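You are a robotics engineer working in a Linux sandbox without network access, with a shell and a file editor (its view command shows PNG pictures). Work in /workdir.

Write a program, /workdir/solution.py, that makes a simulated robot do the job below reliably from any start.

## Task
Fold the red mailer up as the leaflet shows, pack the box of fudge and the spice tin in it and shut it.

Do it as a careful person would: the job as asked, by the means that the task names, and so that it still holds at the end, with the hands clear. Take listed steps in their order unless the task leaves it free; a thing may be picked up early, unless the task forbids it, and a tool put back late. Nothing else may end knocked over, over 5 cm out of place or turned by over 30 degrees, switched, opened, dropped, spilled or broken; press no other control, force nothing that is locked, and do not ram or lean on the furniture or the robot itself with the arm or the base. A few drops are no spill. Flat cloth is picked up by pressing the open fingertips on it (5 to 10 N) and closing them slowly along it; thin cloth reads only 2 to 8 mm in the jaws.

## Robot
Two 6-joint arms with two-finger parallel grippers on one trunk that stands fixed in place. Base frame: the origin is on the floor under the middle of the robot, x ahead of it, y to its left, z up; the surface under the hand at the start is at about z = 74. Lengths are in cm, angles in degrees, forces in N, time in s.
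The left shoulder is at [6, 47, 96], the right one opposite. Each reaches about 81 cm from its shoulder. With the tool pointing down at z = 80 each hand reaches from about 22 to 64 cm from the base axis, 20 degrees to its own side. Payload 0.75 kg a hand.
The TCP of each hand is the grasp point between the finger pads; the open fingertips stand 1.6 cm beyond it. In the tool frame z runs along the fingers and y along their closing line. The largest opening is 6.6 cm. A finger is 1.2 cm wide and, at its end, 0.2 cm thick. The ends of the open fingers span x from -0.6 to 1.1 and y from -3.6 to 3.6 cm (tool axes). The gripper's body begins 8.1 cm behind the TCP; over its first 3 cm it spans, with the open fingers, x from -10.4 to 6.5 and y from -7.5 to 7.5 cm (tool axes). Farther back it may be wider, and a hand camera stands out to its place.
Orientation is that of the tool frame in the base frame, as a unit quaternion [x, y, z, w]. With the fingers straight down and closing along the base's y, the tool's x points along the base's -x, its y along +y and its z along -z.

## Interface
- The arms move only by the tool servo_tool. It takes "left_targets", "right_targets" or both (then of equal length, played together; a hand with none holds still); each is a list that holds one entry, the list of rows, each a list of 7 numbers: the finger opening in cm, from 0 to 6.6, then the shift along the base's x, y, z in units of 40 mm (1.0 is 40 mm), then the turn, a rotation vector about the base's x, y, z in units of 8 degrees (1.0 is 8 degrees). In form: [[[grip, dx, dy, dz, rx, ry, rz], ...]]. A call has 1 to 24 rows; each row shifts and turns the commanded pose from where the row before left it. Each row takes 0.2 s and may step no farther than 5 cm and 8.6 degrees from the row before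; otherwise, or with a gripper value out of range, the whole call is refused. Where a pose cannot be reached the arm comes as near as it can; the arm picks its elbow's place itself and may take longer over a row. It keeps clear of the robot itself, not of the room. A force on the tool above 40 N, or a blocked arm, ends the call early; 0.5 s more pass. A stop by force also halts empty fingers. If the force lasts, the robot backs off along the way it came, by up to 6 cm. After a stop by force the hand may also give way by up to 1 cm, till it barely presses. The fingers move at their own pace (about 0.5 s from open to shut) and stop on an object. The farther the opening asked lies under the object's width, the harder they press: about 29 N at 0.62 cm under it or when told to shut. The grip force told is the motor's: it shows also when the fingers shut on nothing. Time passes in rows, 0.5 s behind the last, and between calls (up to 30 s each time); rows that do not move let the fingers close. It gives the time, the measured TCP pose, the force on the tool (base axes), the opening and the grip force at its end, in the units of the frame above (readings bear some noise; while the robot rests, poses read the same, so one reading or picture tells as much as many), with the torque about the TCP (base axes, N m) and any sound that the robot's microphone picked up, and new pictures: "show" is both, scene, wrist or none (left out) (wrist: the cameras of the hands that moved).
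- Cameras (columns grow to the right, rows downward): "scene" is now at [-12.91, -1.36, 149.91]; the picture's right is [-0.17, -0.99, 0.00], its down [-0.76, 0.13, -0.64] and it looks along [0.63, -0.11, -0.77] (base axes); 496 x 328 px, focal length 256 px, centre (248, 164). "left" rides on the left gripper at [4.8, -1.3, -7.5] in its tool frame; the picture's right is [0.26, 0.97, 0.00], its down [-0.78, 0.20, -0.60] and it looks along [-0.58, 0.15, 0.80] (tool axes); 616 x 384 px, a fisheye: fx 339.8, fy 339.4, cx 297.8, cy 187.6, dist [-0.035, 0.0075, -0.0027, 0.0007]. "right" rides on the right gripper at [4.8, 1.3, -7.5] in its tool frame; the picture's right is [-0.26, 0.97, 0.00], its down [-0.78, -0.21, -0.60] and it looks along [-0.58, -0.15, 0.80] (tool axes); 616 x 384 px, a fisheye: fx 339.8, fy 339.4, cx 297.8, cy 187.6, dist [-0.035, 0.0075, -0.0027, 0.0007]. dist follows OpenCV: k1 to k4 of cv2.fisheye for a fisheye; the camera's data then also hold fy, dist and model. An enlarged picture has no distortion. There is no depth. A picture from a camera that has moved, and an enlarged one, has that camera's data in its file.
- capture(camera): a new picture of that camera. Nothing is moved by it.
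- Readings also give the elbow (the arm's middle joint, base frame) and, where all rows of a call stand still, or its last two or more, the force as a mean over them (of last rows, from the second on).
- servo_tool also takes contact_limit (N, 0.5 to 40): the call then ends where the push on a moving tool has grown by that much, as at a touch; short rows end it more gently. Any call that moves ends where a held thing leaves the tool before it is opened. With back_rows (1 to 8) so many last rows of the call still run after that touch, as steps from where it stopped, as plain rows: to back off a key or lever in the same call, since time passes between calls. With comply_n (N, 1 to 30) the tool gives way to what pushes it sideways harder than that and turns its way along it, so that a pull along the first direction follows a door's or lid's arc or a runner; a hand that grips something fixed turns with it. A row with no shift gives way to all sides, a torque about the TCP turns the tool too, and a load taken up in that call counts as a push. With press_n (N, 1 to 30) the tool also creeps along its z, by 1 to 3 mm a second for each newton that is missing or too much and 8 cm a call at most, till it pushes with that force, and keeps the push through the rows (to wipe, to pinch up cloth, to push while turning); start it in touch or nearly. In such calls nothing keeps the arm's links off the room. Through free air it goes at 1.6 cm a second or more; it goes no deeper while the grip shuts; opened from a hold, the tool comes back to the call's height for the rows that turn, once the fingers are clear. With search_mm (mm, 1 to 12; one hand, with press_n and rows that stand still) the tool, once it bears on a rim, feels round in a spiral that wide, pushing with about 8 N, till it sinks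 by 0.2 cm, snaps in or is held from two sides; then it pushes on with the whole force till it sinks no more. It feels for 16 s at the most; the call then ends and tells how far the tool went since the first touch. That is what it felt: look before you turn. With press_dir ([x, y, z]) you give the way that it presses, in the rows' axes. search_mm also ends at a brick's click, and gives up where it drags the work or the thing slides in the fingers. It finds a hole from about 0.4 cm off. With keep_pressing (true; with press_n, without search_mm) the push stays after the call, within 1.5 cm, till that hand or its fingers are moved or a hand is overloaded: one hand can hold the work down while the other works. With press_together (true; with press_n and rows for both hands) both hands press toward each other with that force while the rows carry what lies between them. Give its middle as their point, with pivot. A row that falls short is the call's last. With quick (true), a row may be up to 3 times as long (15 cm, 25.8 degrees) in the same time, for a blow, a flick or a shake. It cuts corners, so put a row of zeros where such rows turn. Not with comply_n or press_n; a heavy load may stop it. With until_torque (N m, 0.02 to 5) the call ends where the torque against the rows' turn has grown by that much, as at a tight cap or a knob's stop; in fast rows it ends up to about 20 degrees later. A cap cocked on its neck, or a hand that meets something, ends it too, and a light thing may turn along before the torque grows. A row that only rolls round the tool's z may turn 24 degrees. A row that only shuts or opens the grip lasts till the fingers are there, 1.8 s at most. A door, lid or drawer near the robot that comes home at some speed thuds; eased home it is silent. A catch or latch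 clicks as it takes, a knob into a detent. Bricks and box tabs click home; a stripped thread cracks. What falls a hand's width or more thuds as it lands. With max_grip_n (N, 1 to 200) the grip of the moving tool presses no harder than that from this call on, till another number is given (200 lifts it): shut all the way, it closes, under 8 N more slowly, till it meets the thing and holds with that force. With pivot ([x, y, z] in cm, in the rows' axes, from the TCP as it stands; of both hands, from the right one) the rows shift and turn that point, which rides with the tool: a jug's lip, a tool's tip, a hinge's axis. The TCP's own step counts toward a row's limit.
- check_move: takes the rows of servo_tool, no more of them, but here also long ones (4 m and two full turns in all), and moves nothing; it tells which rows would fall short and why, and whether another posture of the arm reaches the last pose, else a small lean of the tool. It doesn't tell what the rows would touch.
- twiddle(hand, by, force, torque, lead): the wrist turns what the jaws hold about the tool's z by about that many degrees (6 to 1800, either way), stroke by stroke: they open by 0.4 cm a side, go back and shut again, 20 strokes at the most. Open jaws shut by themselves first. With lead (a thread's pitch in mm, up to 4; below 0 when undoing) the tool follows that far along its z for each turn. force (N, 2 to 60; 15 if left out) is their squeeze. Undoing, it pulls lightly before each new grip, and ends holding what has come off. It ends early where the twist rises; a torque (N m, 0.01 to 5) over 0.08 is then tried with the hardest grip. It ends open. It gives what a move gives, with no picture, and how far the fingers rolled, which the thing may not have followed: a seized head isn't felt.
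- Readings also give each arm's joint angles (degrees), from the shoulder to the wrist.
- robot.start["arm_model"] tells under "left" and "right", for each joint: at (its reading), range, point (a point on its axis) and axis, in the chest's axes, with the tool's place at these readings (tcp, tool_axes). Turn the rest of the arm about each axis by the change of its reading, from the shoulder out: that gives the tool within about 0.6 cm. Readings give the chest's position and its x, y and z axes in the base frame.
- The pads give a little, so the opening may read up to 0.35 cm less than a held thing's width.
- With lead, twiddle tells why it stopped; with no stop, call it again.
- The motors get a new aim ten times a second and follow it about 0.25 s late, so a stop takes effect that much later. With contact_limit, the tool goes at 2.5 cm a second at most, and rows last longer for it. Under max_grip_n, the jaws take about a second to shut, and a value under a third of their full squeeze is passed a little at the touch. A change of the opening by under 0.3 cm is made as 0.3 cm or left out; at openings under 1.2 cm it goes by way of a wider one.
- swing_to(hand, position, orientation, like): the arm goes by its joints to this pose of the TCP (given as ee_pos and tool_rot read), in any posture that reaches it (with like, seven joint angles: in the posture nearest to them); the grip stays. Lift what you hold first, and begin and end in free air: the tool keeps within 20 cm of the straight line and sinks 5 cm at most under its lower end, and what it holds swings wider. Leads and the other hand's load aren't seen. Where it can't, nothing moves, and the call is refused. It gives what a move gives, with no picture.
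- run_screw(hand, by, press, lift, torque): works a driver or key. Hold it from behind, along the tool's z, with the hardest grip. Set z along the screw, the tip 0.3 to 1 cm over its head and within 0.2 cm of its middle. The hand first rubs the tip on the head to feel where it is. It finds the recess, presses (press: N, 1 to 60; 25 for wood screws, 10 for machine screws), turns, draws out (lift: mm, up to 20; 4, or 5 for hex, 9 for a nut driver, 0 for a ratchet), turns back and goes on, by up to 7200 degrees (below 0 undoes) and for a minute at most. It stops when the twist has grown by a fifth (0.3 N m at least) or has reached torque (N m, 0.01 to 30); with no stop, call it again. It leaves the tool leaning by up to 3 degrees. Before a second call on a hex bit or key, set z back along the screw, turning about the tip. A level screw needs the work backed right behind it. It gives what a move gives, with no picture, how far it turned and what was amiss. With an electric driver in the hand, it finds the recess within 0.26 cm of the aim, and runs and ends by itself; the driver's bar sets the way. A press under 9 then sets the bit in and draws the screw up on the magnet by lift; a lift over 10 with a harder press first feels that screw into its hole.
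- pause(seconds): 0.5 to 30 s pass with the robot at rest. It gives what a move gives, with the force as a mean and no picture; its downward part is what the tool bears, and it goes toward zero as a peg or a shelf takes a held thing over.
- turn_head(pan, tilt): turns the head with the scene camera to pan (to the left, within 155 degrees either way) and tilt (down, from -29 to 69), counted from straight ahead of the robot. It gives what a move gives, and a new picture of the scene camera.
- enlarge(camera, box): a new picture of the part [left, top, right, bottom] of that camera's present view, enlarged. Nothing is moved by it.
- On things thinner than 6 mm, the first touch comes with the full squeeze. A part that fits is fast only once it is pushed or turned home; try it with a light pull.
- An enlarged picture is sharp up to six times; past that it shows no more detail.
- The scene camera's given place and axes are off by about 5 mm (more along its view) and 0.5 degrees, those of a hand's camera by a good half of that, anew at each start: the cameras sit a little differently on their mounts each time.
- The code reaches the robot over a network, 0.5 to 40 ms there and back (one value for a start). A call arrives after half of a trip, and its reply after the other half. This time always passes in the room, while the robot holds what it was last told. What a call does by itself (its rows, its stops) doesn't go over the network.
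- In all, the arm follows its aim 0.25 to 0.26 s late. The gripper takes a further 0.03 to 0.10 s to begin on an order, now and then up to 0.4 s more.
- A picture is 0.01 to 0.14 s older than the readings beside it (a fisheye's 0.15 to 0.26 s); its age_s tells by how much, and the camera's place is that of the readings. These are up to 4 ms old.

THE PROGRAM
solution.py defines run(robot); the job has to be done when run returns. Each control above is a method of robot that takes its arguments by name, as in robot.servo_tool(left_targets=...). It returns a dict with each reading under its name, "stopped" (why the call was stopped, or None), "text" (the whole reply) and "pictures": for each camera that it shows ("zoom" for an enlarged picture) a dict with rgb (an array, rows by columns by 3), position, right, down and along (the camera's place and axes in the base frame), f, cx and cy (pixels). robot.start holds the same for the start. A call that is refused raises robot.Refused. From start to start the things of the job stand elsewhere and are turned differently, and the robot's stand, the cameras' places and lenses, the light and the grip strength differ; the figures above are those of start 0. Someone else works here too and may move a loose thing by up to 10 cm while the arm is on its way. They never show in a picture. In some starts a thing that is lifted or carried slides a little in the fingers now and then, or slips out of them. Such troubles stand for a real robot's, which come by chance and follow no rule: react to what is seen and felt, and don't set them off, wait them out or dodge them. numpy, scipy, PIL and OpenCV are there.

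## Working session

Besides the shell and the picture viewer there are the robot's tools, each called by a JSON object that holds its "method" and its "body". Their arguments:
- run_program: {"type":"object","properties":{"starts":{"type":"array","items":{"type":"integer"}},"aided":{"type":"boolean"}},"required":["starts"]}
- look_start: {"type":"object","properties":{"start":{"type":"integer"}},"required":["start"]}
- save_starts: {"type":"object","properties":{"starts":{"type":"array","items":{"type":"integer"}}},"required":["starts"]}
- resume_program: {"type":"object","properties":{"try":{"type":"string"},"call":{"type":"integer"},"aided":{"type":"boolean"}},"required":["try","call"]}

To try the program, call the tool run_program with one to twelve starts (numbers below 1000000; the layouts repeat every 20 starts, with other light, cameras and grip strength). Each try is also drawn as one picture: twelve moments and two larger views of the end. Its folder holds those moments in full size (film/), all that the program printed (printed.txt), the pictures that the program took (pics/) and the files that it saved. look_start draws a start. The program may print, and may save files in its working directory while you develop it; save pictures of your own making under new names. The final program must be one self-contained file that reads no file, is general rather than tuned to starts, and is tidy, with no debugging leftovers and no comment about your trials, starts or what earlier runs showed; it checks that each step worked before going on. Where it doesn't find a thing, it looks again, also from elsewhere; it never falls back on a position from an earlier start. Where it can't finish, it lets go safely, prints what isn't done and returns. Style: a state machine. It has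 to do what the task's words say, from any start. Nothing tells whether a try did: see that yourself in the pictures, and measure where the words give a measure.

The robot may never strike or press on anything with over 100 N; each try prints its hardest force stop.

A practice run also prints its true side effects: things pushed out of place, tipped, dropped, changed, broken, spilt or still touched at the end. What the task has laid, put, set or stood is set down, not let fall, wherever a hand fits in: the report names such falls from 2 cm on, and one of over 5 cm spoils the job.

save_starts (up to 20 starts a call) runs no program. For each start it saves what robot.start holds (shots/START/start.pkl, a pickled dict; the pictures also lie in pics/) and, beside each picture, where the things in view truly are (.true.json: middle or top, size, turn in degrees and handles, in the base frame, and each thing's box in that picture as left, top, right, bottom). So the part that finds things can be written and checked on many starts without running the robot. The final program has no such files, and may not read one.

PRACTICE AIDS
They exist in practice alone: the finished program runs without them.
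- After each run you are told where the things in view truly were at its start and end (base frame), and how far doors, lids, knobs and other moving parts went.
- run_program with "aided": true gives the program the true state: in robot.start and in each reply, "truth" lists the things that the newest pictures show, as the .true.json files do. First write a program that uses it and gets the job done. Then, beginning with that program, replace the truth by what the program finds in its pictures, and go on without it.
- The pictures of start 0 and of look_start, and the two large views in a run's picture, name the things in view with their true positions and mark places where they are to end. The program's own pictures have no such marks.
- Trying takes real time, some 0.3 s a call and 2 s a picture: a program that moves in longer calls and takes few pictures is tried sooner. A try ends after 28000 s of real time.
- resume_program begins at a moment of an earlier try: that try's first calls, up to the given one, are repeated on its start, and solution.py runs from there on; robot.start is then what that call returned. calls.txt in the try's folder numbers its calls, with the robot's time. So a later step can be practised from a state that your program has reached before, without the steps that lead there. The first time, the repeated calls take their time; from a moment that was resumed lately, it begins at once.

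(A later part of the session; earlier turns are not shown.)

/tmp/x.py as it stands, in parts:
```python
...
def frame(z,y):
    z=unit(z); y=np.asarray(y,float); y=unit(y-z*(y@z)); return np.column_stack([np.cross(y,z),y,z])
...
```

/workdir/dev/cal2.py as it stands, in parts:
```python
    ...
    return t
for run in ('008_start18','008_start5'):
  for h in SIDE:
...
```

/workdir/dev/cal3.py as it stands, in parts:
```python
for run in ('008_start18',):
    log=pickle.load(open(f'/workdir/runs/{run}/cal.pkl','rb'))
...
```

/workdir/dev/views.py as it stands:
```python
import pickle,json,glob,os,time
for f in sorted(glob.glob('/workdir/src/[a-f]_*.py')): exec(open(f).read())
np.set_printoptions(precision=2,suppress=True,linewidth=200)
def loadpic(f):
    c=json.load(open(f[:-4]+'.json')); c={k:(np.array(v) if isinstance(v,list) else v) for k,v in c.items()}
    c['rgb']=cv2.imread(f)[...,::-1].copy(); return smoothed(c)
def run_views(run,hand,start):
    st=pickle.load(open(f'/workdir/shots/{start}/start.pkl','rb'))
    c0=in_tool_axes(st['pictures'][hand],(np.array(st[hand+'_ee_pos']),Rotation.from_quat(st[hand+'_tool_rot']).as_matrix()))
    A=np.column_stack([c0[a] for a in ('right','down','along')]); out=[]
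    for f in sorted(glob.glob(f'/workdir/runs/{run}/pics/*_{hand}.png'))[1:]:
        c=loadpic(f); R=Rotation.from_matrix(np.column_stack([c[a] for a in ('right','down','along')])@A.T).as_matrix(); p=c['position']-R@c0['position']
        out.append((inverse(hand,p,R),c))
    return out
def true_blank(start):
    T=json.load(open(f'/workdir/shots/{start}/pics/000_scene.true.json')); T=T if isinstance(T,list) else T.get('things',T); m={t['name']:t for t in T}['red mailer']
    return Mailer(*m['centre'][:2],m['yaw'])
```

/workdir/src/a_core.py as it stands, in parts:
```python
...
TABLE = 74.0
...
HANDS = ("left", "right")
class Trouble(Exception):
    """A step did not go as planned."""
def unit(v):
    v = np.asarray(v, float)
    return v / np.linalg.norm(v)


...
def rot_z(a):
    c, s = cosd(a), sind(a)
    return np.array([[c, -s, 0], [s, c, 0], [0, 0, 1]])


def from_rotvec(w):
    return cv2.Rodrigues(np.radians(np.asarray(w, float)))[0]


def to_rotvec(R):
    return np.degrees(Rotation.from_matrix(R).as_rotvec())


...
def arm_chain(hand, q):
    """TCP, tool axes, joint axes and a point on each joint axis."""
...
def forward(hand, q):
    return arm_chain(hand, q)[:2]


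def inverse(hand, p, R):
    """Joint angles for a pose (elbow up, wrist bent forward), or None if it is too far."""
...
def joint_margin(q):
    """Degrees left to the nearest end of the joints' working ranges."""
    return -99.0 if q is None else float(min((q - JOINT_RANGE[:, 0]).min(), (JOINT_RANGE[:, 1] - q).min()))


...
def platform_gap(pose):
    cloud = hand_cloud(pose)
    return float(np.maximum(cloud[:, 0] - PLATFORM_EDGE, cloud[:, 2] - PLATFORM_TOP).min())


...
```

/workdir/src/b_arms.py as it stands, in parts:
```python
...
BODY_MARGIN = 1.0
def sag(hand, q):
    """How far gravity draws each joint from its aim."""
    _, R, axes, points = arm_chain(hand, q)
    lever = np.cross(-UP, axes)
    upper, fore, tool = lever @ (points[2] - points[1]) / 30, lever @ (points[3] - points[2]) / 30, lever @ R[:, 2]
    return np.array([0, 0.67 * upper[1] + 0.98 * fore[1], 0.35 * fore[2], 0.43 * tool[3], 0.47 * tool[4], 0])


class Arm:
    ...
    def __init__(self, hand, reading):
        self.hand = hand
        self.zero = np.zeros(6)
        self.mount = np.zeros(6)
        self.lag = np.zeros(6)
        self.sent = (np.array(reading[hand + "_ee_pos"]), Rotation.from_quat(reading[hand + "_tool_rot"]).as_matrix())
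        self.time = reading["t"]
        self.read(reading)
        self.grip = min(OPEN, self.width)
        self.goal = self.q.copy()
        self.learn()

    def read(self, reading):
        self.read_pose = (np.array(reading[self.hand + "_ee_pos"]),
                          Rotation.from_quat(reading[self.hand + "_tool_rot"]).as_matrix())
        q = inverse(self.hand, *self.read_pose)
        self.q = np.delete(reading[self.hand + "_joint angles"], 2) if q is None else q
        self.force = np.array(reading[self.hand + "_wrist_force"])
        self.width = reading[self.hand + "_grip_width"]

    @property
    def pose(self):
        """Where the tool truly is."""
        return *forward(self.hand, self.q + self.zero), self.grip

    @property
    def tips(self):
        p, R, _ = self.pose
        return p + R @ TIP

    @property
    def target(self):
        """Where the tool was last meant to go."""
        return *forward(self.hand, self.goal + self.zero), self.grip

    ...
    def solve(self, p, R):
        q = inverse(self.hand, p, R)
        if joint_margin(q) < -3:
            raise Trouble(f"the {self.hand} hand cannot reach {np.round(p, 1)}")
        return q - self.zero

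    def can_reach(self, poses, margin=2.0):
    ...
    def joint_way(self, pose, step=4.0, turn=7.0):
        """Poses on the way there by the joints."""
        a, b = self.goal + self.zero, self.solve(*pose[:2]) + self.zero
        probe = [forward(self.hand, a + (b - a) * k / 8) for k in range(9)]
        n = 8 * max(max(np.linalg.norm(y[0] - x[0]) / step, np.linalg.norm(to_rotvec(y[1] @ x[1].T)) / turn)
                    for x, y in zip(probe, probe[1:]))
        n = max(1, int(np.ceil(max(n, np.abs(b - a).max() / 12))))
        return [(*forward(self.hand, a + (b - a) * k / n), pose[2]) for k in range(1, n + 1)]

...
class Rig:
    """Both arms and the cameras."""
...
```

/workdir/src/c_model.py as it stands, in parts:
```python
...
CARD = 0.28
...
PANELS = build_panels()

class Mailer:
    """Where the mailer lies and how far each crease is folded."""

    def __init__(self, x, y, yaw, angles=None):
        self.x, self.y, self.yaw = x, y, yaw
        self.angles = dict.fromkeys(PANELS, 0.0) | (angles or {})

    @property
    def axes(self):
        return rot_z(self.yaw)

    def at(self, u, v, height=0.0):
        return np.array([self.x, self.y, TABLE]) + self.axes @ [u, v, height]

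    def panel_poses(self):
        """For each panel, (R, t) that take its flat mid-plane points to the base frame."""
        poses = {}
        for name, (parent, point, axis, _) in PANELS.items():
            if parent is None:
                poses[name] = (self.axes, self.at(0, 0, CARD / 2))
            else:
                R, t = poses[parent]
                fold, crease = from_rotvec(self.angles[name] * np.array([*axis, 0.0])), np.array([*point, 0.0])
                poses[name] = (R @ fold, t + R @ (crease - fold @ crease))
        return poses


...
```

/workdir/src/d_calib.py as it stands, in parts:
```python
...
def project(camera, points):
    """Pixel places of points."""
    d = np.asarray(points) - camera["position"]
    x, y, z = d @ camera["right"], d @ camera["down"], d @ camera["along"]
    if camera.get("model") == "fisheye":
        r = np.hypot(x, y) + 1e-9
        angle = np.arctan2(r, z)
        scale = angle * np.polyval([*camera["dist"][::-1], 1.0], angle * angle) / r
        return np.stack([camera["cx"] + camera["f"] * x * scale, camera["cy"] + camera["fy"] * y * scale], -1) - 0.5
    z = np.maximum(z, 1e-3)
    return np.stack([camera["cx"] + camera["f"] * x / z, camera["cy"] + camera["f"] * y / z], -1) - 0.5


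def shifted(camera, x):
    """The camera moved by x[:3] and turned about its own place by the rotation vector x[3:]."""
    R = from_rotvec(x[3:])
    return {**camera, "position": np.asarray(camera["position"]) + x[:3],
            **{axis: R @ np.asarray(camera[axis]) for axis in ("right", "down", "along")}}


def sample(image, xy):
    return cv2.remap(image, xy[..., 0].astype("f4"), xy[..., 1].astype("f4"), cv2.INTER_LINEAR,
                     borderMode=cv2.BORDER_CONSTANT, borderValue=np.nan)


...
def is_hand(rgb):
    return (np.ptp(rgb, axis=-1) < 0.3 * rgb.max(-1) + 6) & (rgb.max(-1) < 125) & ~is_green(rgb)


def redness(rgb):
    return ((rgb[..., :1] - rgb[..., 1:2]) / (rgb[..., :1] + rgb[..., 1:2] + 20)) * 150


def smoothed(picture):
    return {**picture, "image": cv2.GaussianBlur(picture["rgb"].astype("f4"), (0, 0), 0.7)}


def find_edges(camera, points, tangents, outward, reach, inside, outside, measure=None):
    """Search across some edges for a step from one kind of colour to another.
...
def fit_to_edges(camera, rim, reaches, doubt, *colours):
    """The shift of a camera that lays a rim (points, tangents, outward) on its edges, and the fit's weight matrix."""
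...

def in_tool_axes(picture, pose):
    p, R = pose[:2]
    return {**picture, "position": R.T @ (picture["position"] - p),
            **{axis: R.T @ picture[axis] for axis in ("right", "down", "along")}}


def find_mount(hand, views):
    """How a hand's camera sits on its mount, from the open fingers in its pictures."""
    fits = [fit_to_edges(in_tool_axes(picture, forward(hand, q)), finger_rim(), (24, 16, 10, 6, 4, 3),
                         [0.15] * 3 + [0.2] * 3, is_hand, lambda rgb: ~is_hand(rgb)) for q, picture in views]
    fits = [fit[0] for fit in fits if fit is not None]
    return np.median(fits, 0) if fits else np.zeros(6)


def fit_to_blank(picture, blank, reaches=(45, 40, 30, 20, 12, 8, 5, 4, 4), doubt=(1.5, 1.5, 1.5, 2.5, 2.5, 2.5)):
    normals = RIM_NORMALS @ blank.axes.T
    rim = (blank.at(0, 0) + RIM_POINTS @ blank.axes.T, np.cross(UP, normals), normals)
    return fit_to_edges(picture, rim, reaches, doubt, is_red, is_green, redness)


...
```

```bash
cd /workdir && python3 - <<'EOF'
s=open('src/b_arms.py').read()
s=s.replace('''        self.zero = np.zeros(6)
        self.mount = np.zeros(6)
''','''        self.zero, self.base, self.tool, self.mount = np.zeros(6), np.zeros(3), np.zeros(3), np.zeros(6)
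''')
s=s.replace('''    @property
    def pose(self):
        """Where the tool truly is."""
        return *forward(self.hand, self.q + self.zero), self.grip
''','''    def place(self, q):
        """Where the tool truly is when the joints read q."""
        p, R = forward(self.hand, q + self.zero)
        return p + self.base + R @ self.tool, R

    def joints(self, p, R):
        """What the joints read when the tool truly is at a pose, or None."""
        q = inverse(self.hand, p - self.base - R @ self.tool, R)
        return None if q is None else q - self.zero

    def camera(self, picture, q):
        """A picture of this hand's camera, with the camera's true place."""
        local, (p, R) = shifted(in_axes(picture, *forward(self.hand, q)), self.mount), self.place(q)
        return in_axes(local, -R.T @ p, R.T)

    @property
    def pose(self):
        return *self.place(self.q), self.grip
''')
s=s.replace("return *forward(self.hand, self.goal + self.zero), self.grip","return *self.place(self.goal), self.grip")
s=s.replace('''        q = inverse(self.hand, p, R)
        if joint_margin(q) < -3:
            raise Trouble(f"the {self.hand} hand cannot reach {np.round(p, 1)}")
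        return q - self.zero
''','''        q = self.joints(p, R)
        if joint_margin(q) < -2:
            raise Trouble(f"the {self.hand} hand cannot reach {np.round(p, 1)}")
        return q
''')
s=s.replace('''            q = inverse(self.hand, p, R)
            if joint_margin(q) < margin or platform_gap((*forward(self.hand, q - self.zero), opening)) < BODY_MARGIN:''','''            q = self.joints(p, R)
            if joint_margin(q) < margin or platform_gap((*forward(self.hand, q), opening)) < BODY_MARGIN:''')
s=s.replace('''        a, b = self.goal + self.zero, self.solve(*pose[:2]) + self.zero
        probe = [forward(self.hand, a + (b - a) * k / 8) for k in range(9)]''','''        a, b = self.goal, self.solve(*pose[:2])
        probe = [self.place(a + (b - a) * k / 8) for k in range(9)]''')
s=s.replace("return [(*forward(self.hand, a + (b - a) * k / n), pose[2]) for k in range(1, n + 1)]","return [(*self.place(a + (b - a) * k / n), pose[2]) for k in range(1, n + 1)]")
open('src/b_arms.py','w').write(s)

s=open('src/c_model.py').read()
a=s.index("class Mailer:")
s=s[:a]+'''def outline_edges(outline):
    """(start, end, outward normal) of each edge of an outline."""
    outline = np.array(outline, float)
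    turn = np.sign(cv2.contourArea(outline.astype("f4"), True))
    return [(a, b, turn * unit([b[1] - a[1], a[0] - b[0]])) for a, b in zip(outline, np.roll(outline, -1, 0))]


def edge_samples(step=0.45):
    """Panel number, place and outward normal of points along all panels' edges, the tabs left out."""
    rows = [(k, *(a + (b - a) * f), 0.0, *normal, 0.0)
            for k, panel in enumerate(PANELS.values()) for a, b, normal in outline_edges(panel[3])
            for count in [max(1, int(np.linalg.norm(b - a) / step))] for f in (np.arange(count) + 0.5) / count]
    rows = np.array([row for row in rows if not (abs(row[1]) > 22 and 1.5 < abs(row[2]) < 4.2)])
    return rows[:, 0].astype(int), rows[:, 1:4], rows[:, 4:]


EDGE_PANEL, EDGE_POINT, EDGE_NORMAL = edge_samples()
PANEL_BOUNDS = [np.array([(*normal, -normal @ a) for a, _, normal in outline_edges(cv2.convexHull(np.array(panel[3], "f4"))[:, 0])])
                for panel in PANELS.values()]


class Mailer:
    """Where the mailer lies and how far each crease is folded."""

    def __init__(self, x, y, yaw, angles=None):
        self.x, self.y, self.yaw = x, y, yaw
        self.angles = dict.fromkeys(PANELS, 0.0) | (angles or {})

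    @property
    def axes(self):
        return rot_z(self.yaw)

    def at(self, u, v, height=0.0):
        return np.array([self.x, self.y, TABLE]) + self.axes @ [u, v, height]

    def changed(self, shift=(0.0, 0.0, 0.0), angles=None):
        return Mailer(self.x + shift[0], self.y + shift[1], self.yaw + shift[2], self.angles | (angles or {}))

    def panel_poses(self):
        """For each panel, (R, t) that take its flat mid-plane points to the base frame."""
        poses = {}
        for name, (parent, point, axis, _) in PANELS.items():
            if parent is None:
                poses[name] = (self.axes, self.at(0, 0, CARD / 2))
            elif self.angles[name] == 0:
                poses[name] = poses[parent]
            else:
                R, t = poses[parent]
                fold, crease = from_rotvec(self.angles[name] * np.array([*axis, 0.0])), np.array([*point, 0.0])
                poses[name] = (R @ fold, t + R @ (crease - fold @ crease))
        return poses

    def edges(self, eye, which=slice(None)):
        """Points, tangents and outward normals of the panels' edges, on the faces turned to an eye."""
        R, t = (np.array(part)[EDGE_PANEL[which]] for part in zip(*self.panel_poses().values()))
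        points, normals = np.einsum("nij,nj->ni", R, EDGE_POINT[which]) + t, np.einsum("nij,nj->ni", R, EDGE_NORMAL[which])
        face = R[:, :, 2] * np.sign(((eye - points) * R[:, :, 2]).sum(1, keepdims=True))
        return points + face * CARD / 2, np.cross(face, normals), normals

    def ray_hits(self, eye, points):
        """For each panel and ray from an eye through a point: where they meet (1 is at the point), or infinity."""
        hits = []
        for (R, t), bounds in zip(self.panel_poses().values(), PANEL_BOUNDS):
            origin, rays = (eye - t) @ R, (points - eye) @ R
            reach = (np.sign(origin[2]) * CARD / 2 - origin[2]) / (rays[:, 2] + 1e-12)
            inside = ((origin[:2] + reach[:, None] * rays[:, :2]) @ bounds[:, :2].T + bounds[:, 2]).max(1) <= 0
            hits.append(np.where(inside & (reach > 0), reach, np.inf))
        return np.array(hits)

    def silhouette(self, eye):
        """Which edge points have no other panel just beyond them, as seen from an eye."""
        points, tangents, normals = self.edges(eye)
        across = np.cross(points - eye, tangents)
        across /= np.linalg.norm(across, axis=1, keepdims=True)
        slant = (across * normals).sum(1, keepdims=True)
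        free = np.isinf(self.ray_hits(eye, points + 0.4 * np.sign(slant) * across)).all(0)
        return np.flatnonzero(free & (np.abs(slant[:, 0]) > 0.15))
'''
open('src/c_model.py','w').write(s)

s=open('src/d_calib.py').read()
a=s.index("def in_tool_axes"); b=s.index("def find_mount")
s=s[:a]+s[b:]
s=s.replace("def sample(image",'''def in_axes(camera, p, R):
    """The camera as given in the axes R that stand at p."""
    return {**camera, "position": R.T @ (camera["position"] - p), **{axis: R.T @ camera[axis] for axis in ("right", "down", "along")}}


def sample(image''')
s=s.replace("in_tool_axes(picture, forward(hand, q))","in_axes(picture, *forward(hand, q))")
s=s.replace('''    return {**picture, "image": cv2.GaussianBlur(picture["rgb"].astype("f4"), (0, 0), 0.7)}''','''    return {**picture, **{key: np.array(picture[key], float) for key in ("position", "right", "down", "along")},
            "image": cv2.GaussianBlur(picture["rgb"].astype("f4"), (0, 0), 0.7)}''')
a=s.index("def fit_to_blank")
s=s[:a]+'''def fit_to_blank(camera, blank, reaches=(45, 40, 30, 20, 12, 8, 5, 4, 4), doubt=(1.5, 1.5, 1.5, 2.5, 2.5, 2.5)):
    rim = blank.edges(camera["position"], blank.silhouette(camera["position"]))
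    return fit_to_edges(camera, rim, reaches, doubt, is_red, is_green, redness)


def camera_change(camera, other):
    """The shift that takes one camera's place and axes to another's."""
    axes = [np.column_stack([c[axis] for axis in ("right", "down", "along")]) for c in (camera, other)]
    return np.r_[other["position"] - camera["position"], to_rotvec(axes[1] @ axes[0].T)]


def calibrate(rig, views, blank):
    """Find the arms' errors, the scene camera's error and the blank's place from (camera name, joints, picture) views.

    Returns the blank, the scene camera's shift and how many views of each camera agree with them.
    """
    fitted = []
    for name, q, picture in views:
        fit = fit_to_blank(picture, blank, *([(16, 12, 8, 5, 4), [0.5] * 6] if name == "scene" else []))
        if fit is not None:
            spread = 0.36 * np.linalg.inv(fit[1]) + np.diag([0.03**2] * 3 + [0.1**2] * 3)
            fitted.append((name, q, picture, fit[0], np.linalg.cholesky(np.linalg.inv(spread)).T))
    mounts = {hand: find_mount(hand, [view[1:] for view in views if view[0] == hand]) for hand in HANDS}
    doubt = np.r_[np.tile([0.6, 0.6, 0.6, 1.5, 2, 2.5] + [0.3] * 3 + [0.15] * 3 + [0.15] * 3, 2), [0.5] * 6, 2.0, 2.0, 3.0]

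    def misfit(x):
        for hand, own in zip(HANDS, (x[:15], x[15:30])):
            rig[hand].zero, rig[hand].base, rig[hand].tool = own[:6], own[6:9], own[9:12]
            rig[hand].mount = mounts[hand] + np.r_[0, 0, 0, own[12:]]
        out, turn = [x / doubt], rot_z(x[38])
        for name, q, picture, seen, weight in fitted:
            camera = shifted(picture, x[30:36]) if name == "scene" else rig[name].camera(picture, q)
            camera = in_axes(camera, blank.at(0, 0) + [x[36], x[37], 0] - turn @ blank.at(0, 0), turn)
            out.append(weight @ (camera_change(picture, camera) - seen))
        return np.concatenate(out)

    x = least_squares(misfit, np.zeros(39), loss="soft_l1", f_scale=2.0, max_nfev=12).x
    errors = np.abs(misfit(x)[39:]).reshape(-1, 6).max(1)
    good = {name: sum(f[0] == name and e < 6 for f, e in zip(fitted, errors)) for name in (*HANDS, "scene")}
    return blank.changed(x[36:]), x[30:36], good


def track(mailer, cameras, doubts, slack, loose):
    """Fit the mailer's silhouette to some pictures.

    doubts: how far each camera may be off; slack: how far the mailer may have moved (cm);
    loose: how far some creases may be off. Returns the mailer, each camera's shift and its count of fitting edge points.
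    """
    names, first = list(loose), 3 + len(loose)
    doubt = np.concatenate([[slack, slack, 5 * slack], list(loose.values()), *doubts])

    def state(y):
        return (mailer.changed(y[:3], {name: mailer.angles[name] + d for name, d in zip(names, y[3:])}),
                [shifted(camera, shift) for camera, shift in zip(cameras, y[first:].reshape(-1, 6))])

    def misfit(y):
        m, seen = state(y)
        return np.concatenate([((project(camera, m.edges(camera["position"], which)[0]) - edge) * across).sum(1) / blur
                               for camera, (which, edge, across) in zip(seen, matches)] + [1.5 * y / doubt])

    x = np.zeros(len(doubt))
    for reach in [r for r in (2.4, 1.8, 1.3, 0.9, 0.6, 0.4, 0.25, 0.15, 0.15) if r <= max(0.6, 1.5 * slack)]:
        m, seen = state(x)
        matches, blur = [], max(1.0, 4 * reach)
        for camera in seen:
            which = m.silhouette(camera["position"])
            rim = m.edges(camera["position"], which)
            pixels = reach * camera["f"] / np.percentile(np.linalg.norm(rim[0] - camera["position"], axis=1), 25)
            found, edge, across = find_edges(camera, *rim, int(np.clip(pixels, 3, 45)), is_red, is_backdrop, redness)
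            matches.append((which[found], edge, across))
        x = least_squares(misfit, x, loss="cauchy", max_nfev=6, x_scale=doubt).x
    errors = np.split(np.abs(misfit(x)), np.cumsum([len(match[0]) for match in matches]))
    return state(x)[0], x[first:].reshape(-1, 6), [int((e < 1.5).sum()) for e in errors[:-1]]
'''
s=s.replace("def redness(rgb)",'''def is_backdrop(rgb):
    return (rgb[..., 0] - rgb[..., 1] < 0.08 * (rgb[..., 0] + rgb[..., 1] + 20)) & ~is_hand(rgb)


def redness(rgb)''')
open('src/d_calib.py','w').write(s)
EOF
sed -i "s/c0=in_tool_axes(st\['pictures'\]\[hand\],(np.array(st\[hand+'_ee_pos'\]),Rotation.from_quat(st\[hand+'_tool_rot'\]).as_matrix()))/c0=in_axes(smoothed(st['pictures'][hand]),np.array(st[hand+'_ee_pos']),Rotation.from_quat(st[hand+'_tool_rot']).as_matrix())/" dev/views.py
cat > /tmp/c3.py <<'EOF'
exec(open('/workdir/dev/views.py').read())
for run,start,n in (('008_start18',18,5),('008_start5',5,5),('015_start13',13,5),('015_start0',0,5),('011_start14',14,5),('011_start5',5,5)):
    st=pickle.load(open(f'/workdir/shots/{start}/start.pkl','rb')); rig=Rig(type('R',(),{'start':st})); b=true_blank(start)
    A={h:run_views(run,h,start) for h in HANDS}
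    V=[(h,q,c) for h in HANDS for q,c in A[h][:n]]+[('scene',None,smoothed(st['pictures']['scene']))]
    t=time.time(); m,sc,good=calibrate(rig,V,b.changed((0.3,-0.3,0.5))); print(run,round(time.time()-t,1),np.array([m.x-b.x,m.y-b.y,m.yaw-b.yaw]),sc,good)
    for h in HANDS:
        print('   ',rig[h].zero,rig[h].base,rig[h].tool)
        if run.startswith('008'):
          for q,c in A[h][n::3]:
            t=time.time(); cam=rig[h].camera(c,q); mm,sh,cnt=track(m.changed((0.5,0.4,1)),[cam,shifted(V[-1][2],sc)],[[.3]*3+[.3]*3,[.02]*6],0.8,{})
            print('       ',np.array([mm.x-m.x,mm.y-m.y,mm.yaw-m.yaw]),'tip',sh[0][:3]+np.cross(np.radians(sh[0][3:]),rig[h].place(q)[0]-cam['position']),sh[0][3:],cnt,round(time.time()-t,2))
EOF
timeout 550 python3 /tmp/c3.py | sed 's/np.int64//g'
```

```text
008_start18 1.6 [ 0.07 -0.05 -0.71] [-0.11  0.07  0.15  0.18 -0.13 -0.08] {'left': (5), 'right': (5), 'scene': (1)}
    [ 0.23 -0.15 -0.16 -0.04 -0.22  0.15] [-0.19 -0.03 -0.11] [-0.21  0.04 -0.04]
        [-0.24 -0.09  0.15] tip [-0.29 -0.07  0.  ] [ 0.25 -0.06  0.18] [133, 264] 0.19
        [-0.24 -0.09  0.13] tip [-0.32 -0.17  0.06] [-0.19  0.    0.16] [125, 264] 0.19
        [-0.24 -0.1   0.16] tip [-0.25 -0.05 -0.02] [ 0.02 -0.06  0.1 ] [149, 264] 0.18
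        [-0.25 -0.1   0.24] tip [-0.35 -0.31  0.04] [-0.78  0.1  -0.04] [157, 262] 0.18
    [ 0.71  0.06  0.05 -0.07  0.35 -1.38] [ 0.49 -0.24  0.03] [-0.11  0.1  -0.03]
        [-0.25 -0.1   0.18] tip [-0.11 -0.29  0.05] [ 0.05 -0.01  0.21] [200, 264] 0.19
        [-0.24 -0.1   0.19] tip [-0.1  -0.37  0.04] [-0.18  0.03  0.11] [146, 264] 0.18
        [-0.25 -0.1   0.19] tip [-0.12 -0.4   0.12] [ 1.04 -0.1   0.16] [70, 263] 0.2
        [-0.25 -0.1   0.19] tip [-0.18 -0.14  0.03] [ 0.01 -0.01  0.12] [189, 263] 0.18
008_start5 1.5 [-0.32 -0.06  0.27] [-0.49  0.29  0.98  0.05 -0.13  0.15] {'left': (5), 'right': (5), 'scene': (1)}
    [-0.11  0.51 -0.62 -0.01  1.65  1.58] [ 0.07 -0.19  0.13] [-0.03  0.06  0.03]
        [-0.01 -0.01 -0.  ] tip [-0.07  0.01  0.06] [ 0.16 -0.19 -0.01] [113, 239] 0.17
        [-0.01 -0.01  0.01] tip [ 0.01 -0.02  0.02] [-0.01  0.05 -0.02] [212, 238] 0.16
        [-0.01 -0.   -0.02] tip [ 0.   -0.02  0.04] [-0.07 -0.01  0.03] [100, 238] 0.16
        [-0.01  0.   -0.05] tip [-0.07  0.03 -0.04] [ 0.11 -0.25  0.06] [121, 237] 0.17
    [-0.3  -0.2   0.36 -0.29  1.22  1.07] [0.1  0.08 0.  ] [0.04 0.07 0.08]
        [-0.01 -0.   -0.02] tip [-0.03  0.    0.01] [-0.06 -0.    0.04] [139, 238] 0.16
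        [-0.   -0.02  0.05] tip [-0.1   0.01  0.1 ] [-0.01  0.12 -0.06] [122, 237] 0.17
        [-0.01 -0.02  0.  ] tip [-0.    0.08  0.04] [-0.08 -0.14 -0.01] [168, 237] 0.16
        [-0.01 -0.02  0.02] tip [-0.02  0.02  0.  ] [-0.03  0.03 -0.04] [147, 238] 0.16
015_start13 1.5 [-0.48  0.16 -0.31] [-0.14  0.01  0.47 -0.   -0.49  0.24] {'left': (5), 'right': (4), 'scene': (1)}
    [ 0.61  0.61  0.73 -2.73  2.55 -0.34] [ 0.78 -0.48  0.7 ] [-0.01  0.08  0.11]
    [ 1.65  0.25 -0.03 -3.21  0.32 -1.89] [-0.1   0.12  0.12] [0.02 0.08 0.07]
015_start0 1.6 [ 0.31 -0.29 -0.3 ] [ 0.21  0.17  0.01  0.1  -0.15  0.15] {'left': (2), 'right': (4), 'scene': (1)}
    [-0.77 -0.45 -0.57  1.52 -1.02  1.04] [-0.41 -0.34 -0.36] [0.13 0.1  0.04]
    [-0.61  0.14  0.19 -0.44  0.41  0.59] [0.19 0.18 0.2 ] [-0.02  0.13 -0.08]
011_start14 1.6 [-0.01  0.06 -0.22] [ 0.36 -0.16  0.3  -0.14 -0.19 -0.54] {'left': (5), 'right': (5), 'scene': (1)}
    [ 0.96 -0.15 -0.11 -2.36 -1.06  2.79] [-0.26 -0.31 -0.18] [-0.17  0.07 -0.06]
    [ 0.15  0.25  0.09 -2.    1.37  1.04] [0.13 0.39 0.05] [-0.03  0.14 -0.08]
011_start5 1.6 [-0.36  0.05  0.33] [-0.5   0.34  0.99  0.05 -0.11  0.21] {'left': (5), 'right': (5), 'scene': (1)}
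    [-0.11  0.31 -0.36 -0.04  1.63  1.69] [ 0.09 -0.2   0.03] [-0.02  0.1  -0.08]
    [-0.13  0.1   0.04 -0.36  1.22  1.36] [ 0.07  0.08 -0.03] [ 0.05  0.05 -0.04]
```

```bash
cd /workdir && cat > /tmp/c4.py <<'EOF'
exec(open('/workdir/dev/views.py').read())
for run,start,n in (('008_start13',13,5),('015_start13',13,5),('015_start0',0,5),('011_start5',5,5),('008_start5',5,9)):
    st=pickle.load(open(f'/workdir/shots/{start}/start.pkl','rb')); rig=Rig(type('R',(),{'start':st})); b=true_blank(start)
    A={h:run_views(run,h,start) for h in HANDS}
    V=[(h,q,c) for h in HANDS for q,c in A[h][:n]]+[('scene',None,smoothed(st['pictures']['scene']))]
    m,sc,good=calibrate(rig,V,b); print(run)
    for h,q,c in V[:-1]:
        cam=rig[h].camera(c,q); f=fit_to_blank(cam,m); f0=fit_to_blank(c,b)
        if f is None: print('  none'); continue
        tip=lambda x,cam,p:x[:3]+np.cross(np.radians(x[3:]),p-cam['position'])
        _,R,ax,_=arm_chain(h,q)
        print('  ',h[0],np.round(q),'res tip',tip(f[0],cam,rig[h].place(q)[0]),'rot(tool)',R.T@f[0][3:],'sd',np.sqrt(np.diag(np.linalg.inv(f[1])))[3:].max().round(2),'| raw wrist',np.linalg.solve(ax[3:].T,f0[0][3:]),'sag',sag(h,q)[3:5])
EOF
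timeout 550 python3 /tmp/c4.py | sed 's/np.int64//g'
```

```text
008_start13
   l [ 49.   3. 124.  -8.  41. 127.] res tip [ 0.29 -0.38 -0.02] rot(tool) [ 0.54 -1.76  0.22] sd 0.24 | raw wrist [-2.6   3.58 -0.76] sag [0.03 0.1 ]
   l [ 12.  16. 112.  50.  57.  63.] res tip [-0.   -0.48  0.06] rot(tool) [-0.76 -0.75  0.65] sd 0.47 | raw wrist [-2.98  3.51 -0.06] sag [-0.22 -0.11]
   l [ 34.  19. 111.   2.  45. -52.] res tip [-0.06 -0.22 -0.01] rot(tool) [0.11 0.8  0.21] sd 0.09 | raw wrist [-3.16  3.78 -0.31] sag [-0.01  0.04]
   l [ 43.  10. 118.   1.  51.   8.] res tip [ 0.02 -0.38  0.01] rot(tool) [-0.98  0.09  0.  ] sd 0.13 | raw wrist [-2.91  3.97 -0.38] sag [-0.01  0.  ]
   l [ 39.   4. 128. -14.  38. -30.] res tip [ 0.07 -0.22 -0.03] rot(tool) [-0.26  0.76  0.14] sd 0.09 | raw wrist [-2.76  3.88 -0.69] sag [0.05 0.07]
   r [52. 44. 55.  1. 82. -9.] res tip [ 0.02 -0.08 -0.01] rot(tool) [ 0.02  0.03 -0.18] sd 0.16 | raw wrist [-3.19  0.55 -5.  ] sag [-0.01 -0.01]
   r [ 52.  12. 114.  28.  38. -36.] res tip [-0.11  0.16 -0.06] rot(tool) [-0.57  0.06 -1.33] sd 0.09 | raw wrist [-2.34  1.03 -6.  ] sag [-0.1  0.1]
   r [ 56.  23.  91.   1.  66. -16.] res tip [ 0.02  0.03 -0.05] rot(tool) [-0.11  0.08 -0.78] sd 0.09 | raw wrist [-3.11  0.48 -5.38] sag [-0.01 -0.  ]
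   r [ 33.  33.  92.  45.  52. -60.] res tip [-0.27 -0.04  0.  ] rot(tool) [-0.58  0.37 -1.18] sd 0.1 | raw wrist [-3.3   1.38 -5.09] sag [-0.2  -0.04]
   r [33. 57. 39. 40. 95. 26.] res tip [-0.07 -0.1  -0.11] rot(tool) [ 0.04 -1.01 -0.57] sd 0.16 | raw wrist [-3.69  1.22 -5.08] sag [-0.27 -0.08]
015_start13
   l [ 42.  10. 109.  -0.  61.  42.] res tip [ 0.03 -0.05  0.09] rot(tool) [ 0.1   0.25 -0.13] sd 0.36 | raw wrist [-2.34  4.02 -0.64] sag [ 0. -0.]
   l [ 34.  15. 112.   6.  62. -24.] res tip [ 0.   -0.01  0.06] rot(tool) [ 0.08  0.12 -0.02] sd 0.12 | raw wrist [-3.    3.92 -0.4 ] sag [-0.03 -0.07]
   l [ 27.  -1. 134.  34.  31. -53.] res tip [ 0.04  0.04 -0.02] rot(tool) [-0.04 -0.04  0.11] sd 0.08 | raw wrist [-3.75  3.54  0.33] sag [-0.09  0.08]
   l [ 48.   4. 131. -10.  27.  92.] res tip [-0. -0. -0.] rot(tool) [-0.02 -0.09  0.07] sd 0.17 | raw wrist [-2.11  3.73 -1.23] sag [0.02 0.14]
   l [45. 20. 99.  1. 83. 82.] res tip [-0.11 -0.15 -0.18] rot(tool) [-0.38 -0.73 -0.29] sd 0.68 | raw wrist [-3.22  4.06 -0.2 ] sag [-0.   -0.17]
   r [58. 39. 61.  0. 79. 58.] res tip [-0.03 -0.04  0.01] rot(tool) [ 0.11 -0.01  0.04] sd 0.21 | raw wrist [-3.36  0.63 -5.22] sag [-0. -0.]
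   r [53. 39. 72.  8. 76. -5.] res tip [ 0.    0.01 -0.01] rot(tool) [-0.07  0.01 -0.08] sd 0.12 | raw wrist [-3.34  0.68 -5.32] sag [-0.06 -0.05]
   r [ 54.  20. 103.  11.  31.  -7.] res tip [-0.    0.01 -0.01] rot(tool) [ 0.04 -0.12 -0.06] sd 0.13 | raw wrist [-1.91  0.53 -6.28] sag [-0.04  0.2 ]
   r [ 65.  30.  90. -14.  45. 110.] res tip [0.01 0.07 0.12] rot(tool) [0.18 0.02 0.14] sd 0.3 | raw wrist [-2.63  0.41 -5.44] sag [0.06 0.11]
   r [ 59.  56.  34.   6. 110.  97.] res tip [0.16 0.13 0.15] rot(tool) [0.43 0.62 0.22] sd 1.32 | raw wrist [-3.11  1.1  -4.94] sag [-0.04 -0.16]
015_start0
   l [ 33.  11. 109.  -0.  61.  33.] res tip [ 0.08  0.   -0.01] rot(tool) [ 0.81  0.41 -0.08] sd 0.2 | raw wrist [ 2.97 -2.49  2.52] sag [ 0. -0.]
   l [ 25.  16. 109.   5.  64. -33.] res tip [-0.02 -0.11 -0.02] rot(tool) [ 0.22 -0.44 -0.15] sd 0.1 | raw wrist [ 2.81 -2.1   2.63] sag [-0.03 -0.08]
   l [ 16.   2. 129.  36.  37. -64.] res tip [0.09 0.4  0.11] rot(tool) [-0.91  0.09 -0.9 ] sd 0.12 | raw wrist [ 1.93 -2.67  3.17] sag [-0.11  0.04]
   l [ 35.   4. 132.  -2.  26.  73.] res tip [-0.04  0.4   0.03] rot(tool) [ 0.48  0.35 -0.39] sd 0.11 | raw wrist [ 1.7  -2.89  3.29] sag [0.01 0.14]
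   l [37. 20. 98. -3. 82. 75.] res tip [-0.1  -0.05 -0.42] rot(tool) [0.2  0.47 0.2 ] sd 0.74 | raw wrist [ 2.4  -2.53  2.86] sag [ 0.02 -0.17]
   r [57. 56. 31.  0. 94. 57.] res tip [ 0.07 -0.05  0.03] rot(tool) [ 0.25 -0.15  0.33] sd 0.18 | raw wrist [-0.96  1.2   1.63] sag [-0. -0.]
   r [52. 55. 40.  9. 91. -3.] res tip [ 0.11 -0.03  0.04] rot(tool) [0.33 0.3  0.24] sd 0.09 | raw wrist [-1.16  0.92  1.61] sag [-0.06 -0.05]
   r [53. 30. 86. 10. 38. -6.] res tip [ 0.05  0.03 -0.07] rot(tool) [-0.06  0.15 -0.08] sd 0.09 | raw wrist [-1.11  0.77  1.84] sag [-0.04  0.2 ]
   r [ 63.  40.  71. -12.  54. 105.] res tip [0.12 0.03 0.12] rot(tool) [0.02 0.03 0.28] sd 0.3 | raw wrist [-0.27  1.22  1.49] sag [0.07 0.12]
  none
011_start5
   l [ 44.   6. 115.   0.  59.  44.] res tip [ 0.05 -0.06  0.2 ] rot(tool) [ 0.02  0.41 -0.17] sd 0.4 | raw wrist [0.3  1.85 1.2 ] sag [-0. -0.]
   l [ 36.  10. 119.   7.  59. -23.] res tip [ 0.   -0.03  0.03] rot(tool) [ 0.03 -0.03  0.04] sd 0.09 | raw wrist [-0.04  1.57  1.17] sag [-0.03 -0.07]
   l [ 30.  -7. 140.  34.  29. -51.] res tip [ 0.01  0.02 -0.01] rot(tool) [-0.01  0.08  0.04] sd 0.1 | raw wrist [-0.08  1.7   1.21] sag [-0.08  0.09]
   l [ 52.   0. 137. -12.  26.  98.] res tip [ 0.    0.03 -0.05] rot(tool) [ 0.07 -0.12  0.06] sd 0.14 | raw wrist [-0.31  1.48  1.41] sag [0.03 0.13]
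   l [ 47.  16. 106.   1.  80.  84.] res tip [-0.13 -0.33 -0.35] rot(tool) [-1.05 -1.25 -0.44] sd 1.1 | raw wrist [-1.52  2.44  1.94] sag [-0.01 -0.17]
   r [62. 37. 65. -0. 78. 62.] res tip [-0.02  0.04  0.02] rot(tool) [0.15 0.02 0.01] sd 0.15 | raw wrist [-0.06  1.35  2.03] sag [ 0. -0.]
   r [56. 37. 76.  8. 74. -2.] res tip [0.01 0.01 0.02] rot(tool) [-0.02  0.04 -0.02] sd 0.12 | raw wrist [-0.03  1.59  1.98] sag [-0.06 -0.05]
   r [ 58.  18. 107.   9.  29.  -2.] res tip [ 0.03 -0.02 -0.03] rot(tool) [-0.03 -0.12 -0.02] sd 0.09 | raw wrist [-0.18  1.43  1.87] sag [-0.03  0.2 ]
   r [ 69.  28.  92. -15.  46. 114.] res tip [0.04 0.04 0.13] rot(tool) [0.16 0.17 0.18] sd 0.33 | raw wrist [0.01 1.17 1.95] sag [0.07 0.1 ]
   r [ 62.  52.  41.   7. 107. 100.] res tip [ 0.04  0.05 -0.  ] rot(tool) [0.24 0.11 0.1 ] sd 1.58 | raw wrist [0.11 1.07 2.27] sag [-0.05 -0.16]
008_start5
   l [ 18.  28.  97.  32.  76. -29.] res tip [-0.02  0.01  0.03] rot(tool) [-0.02  0.19  0.11] sd 0.15 | raw wrist [-0.18  1.68  1.18] sag [-0.18 -0.18]
   l [20. 28. 91. 34. 73.  3.] res tip [ 0.   -0.02  0.02] rot(tool) [-0.12  0.23  0.08] sd 0.29 | raw wrist [-0.01  1.8   1.19] sag [-0.2  -0.12]
   l [ 21.   9. 122.  30.  46. -45.] res tip [ 0.01 -0.07 -0.  ] rot(tool) [0.38 0.02 0.13] sd 0.17 | raw wrist [-0.16  1.75  1.24] sag [-0.12 -0.  ]
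   l [ 45.  12. 116.   1.  56. -27.] res tip [-0.04  0.02 -0.06] rot(tool) [-0.   -0.04 -0.08] sd 0.1 | raw wrist [-0.05  1.62  1.17] sag [-0.01 -0.03]
   l [ 42.  -7. 133.  -3.  50.  -0.] res tip [ 0.01 -0.02  0.01] rot(tool) [-0.16 -0.11 -0.12] sd 0.09 | raw wrist [-0.05  1.61  1.21] sag [0.01 0.03]
   l [ 39.  18. 103.   0.  58.  57.] res tip [-0.02 -0.03  0.  ] rot(tool) [-0.34 -0.62 -0.07] sd 0.23 | raw wrist [-0.27  1.46  1.28] sag [-0.  0.]
   l [28. 33. 78.  9. 86. 14.] res tip [-0.1   0.1  -0.02] rot(tool) [-0.04 -0.61  0.21] sd 0.38 | raw wrist [0.1  1.07 0.84] sag [-0.07 -0.14]
   l [ 33.  13. 123.  -2.  46. -33.] res tip [ 0.05  0.03 -0.02] rot(tool) [ 0.29  0.3  -0.16] sd 0.1 | raw wrist [-0.04  2.05  1.26] sag [ 0.01 -0.02]
   l [ 48.  -1. 129.  -6.  52. -18.] res tip [ 0.01  0.01 -0.  ] rot(tool) [-0.05 -0.03 -0.11] sd 0.1 | raw wrist [-0.02  1.65  1.15] sag [ 0.03 -0.01]
   r [48. 24. 95. 23. 52. 10.] res tip [-0.05  0.02 -0.02] rot(tool) [ 0.1  -0.12 -0.07] sd 0.11 | raw wrist [-0.16  1.35  2.02] sag [-0.11  0.06]
   r [ 59.  36.  76.   8.  66. -37.] res tip [ 0.05 -0.02 -0.03] rot(tool) [-0.05  0.02 -0.02] sd 0.09 | raw wrist [-0.3   1.68  2.04] sag [-0.05  0.02]
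   r [ 54.  24.  94.  16.  48. -47.] res tip [ 0.03 -0.05 -0.09] rot(tool) [-0.23 -0.13 -0.18] sd 0.12 | raw wrist [-0.4   1.58  2.02] sag [-0.08  0.11]
   r [ 68.  20. 113. -23.  30.  28.] res tip [ 0.14  0.01 -0.12] rot(tool) [ 0.18 -0.2  -0.02] sd 0.11 | raw wrist [0.23 1.64 1.5 ] sag [0.06 0.11]
   r [ 64.  22. 103.  -1.  45.  34.] res tip [ 0.07 -0.03 -0.03] rot(tool) [ 0.1  -0.16 -0.01] sd 0.16 | raw wrist [0.12 1.5  1.76] sag [0.01 0.08]
   r [ 58.  24. 100.   6.  49.  36.] res tip [ 0.01  0.   -0.07] rot(tool) [ 0.17 -0.2  -0.13] sd 0.24 | raw wrist [0.   1.43 1.77] sag [-0.03  0.06]
   r [ 35.  54.  43.  40.  91. -14.] res tip [-0.09 -0.03  0.11] rot(tool) [0.14 0.06 0.06] sd 0.11 | raw wrist [-0.09  1.26  2.14] sag [-0.27 -0.07]
   r [ 49.  48.  50.   0.  87. -41.] res tip [-0.02  0.08  0.12] rot(tool) [-0.09  0.08  0.21] sd 0.09 | raw wrist [-0.21  1.82  2.11] sag [-0.   -0.04]
   r [55. 27. 96. -7. 37.  2.] res tip [-0.09  0.03  0.1 ] rot(tool) [0.03 0.11 0.2 ] sd 0.29 | raw wrist [-0.09  1.88  2.05] sag [0.03 0.16]
```

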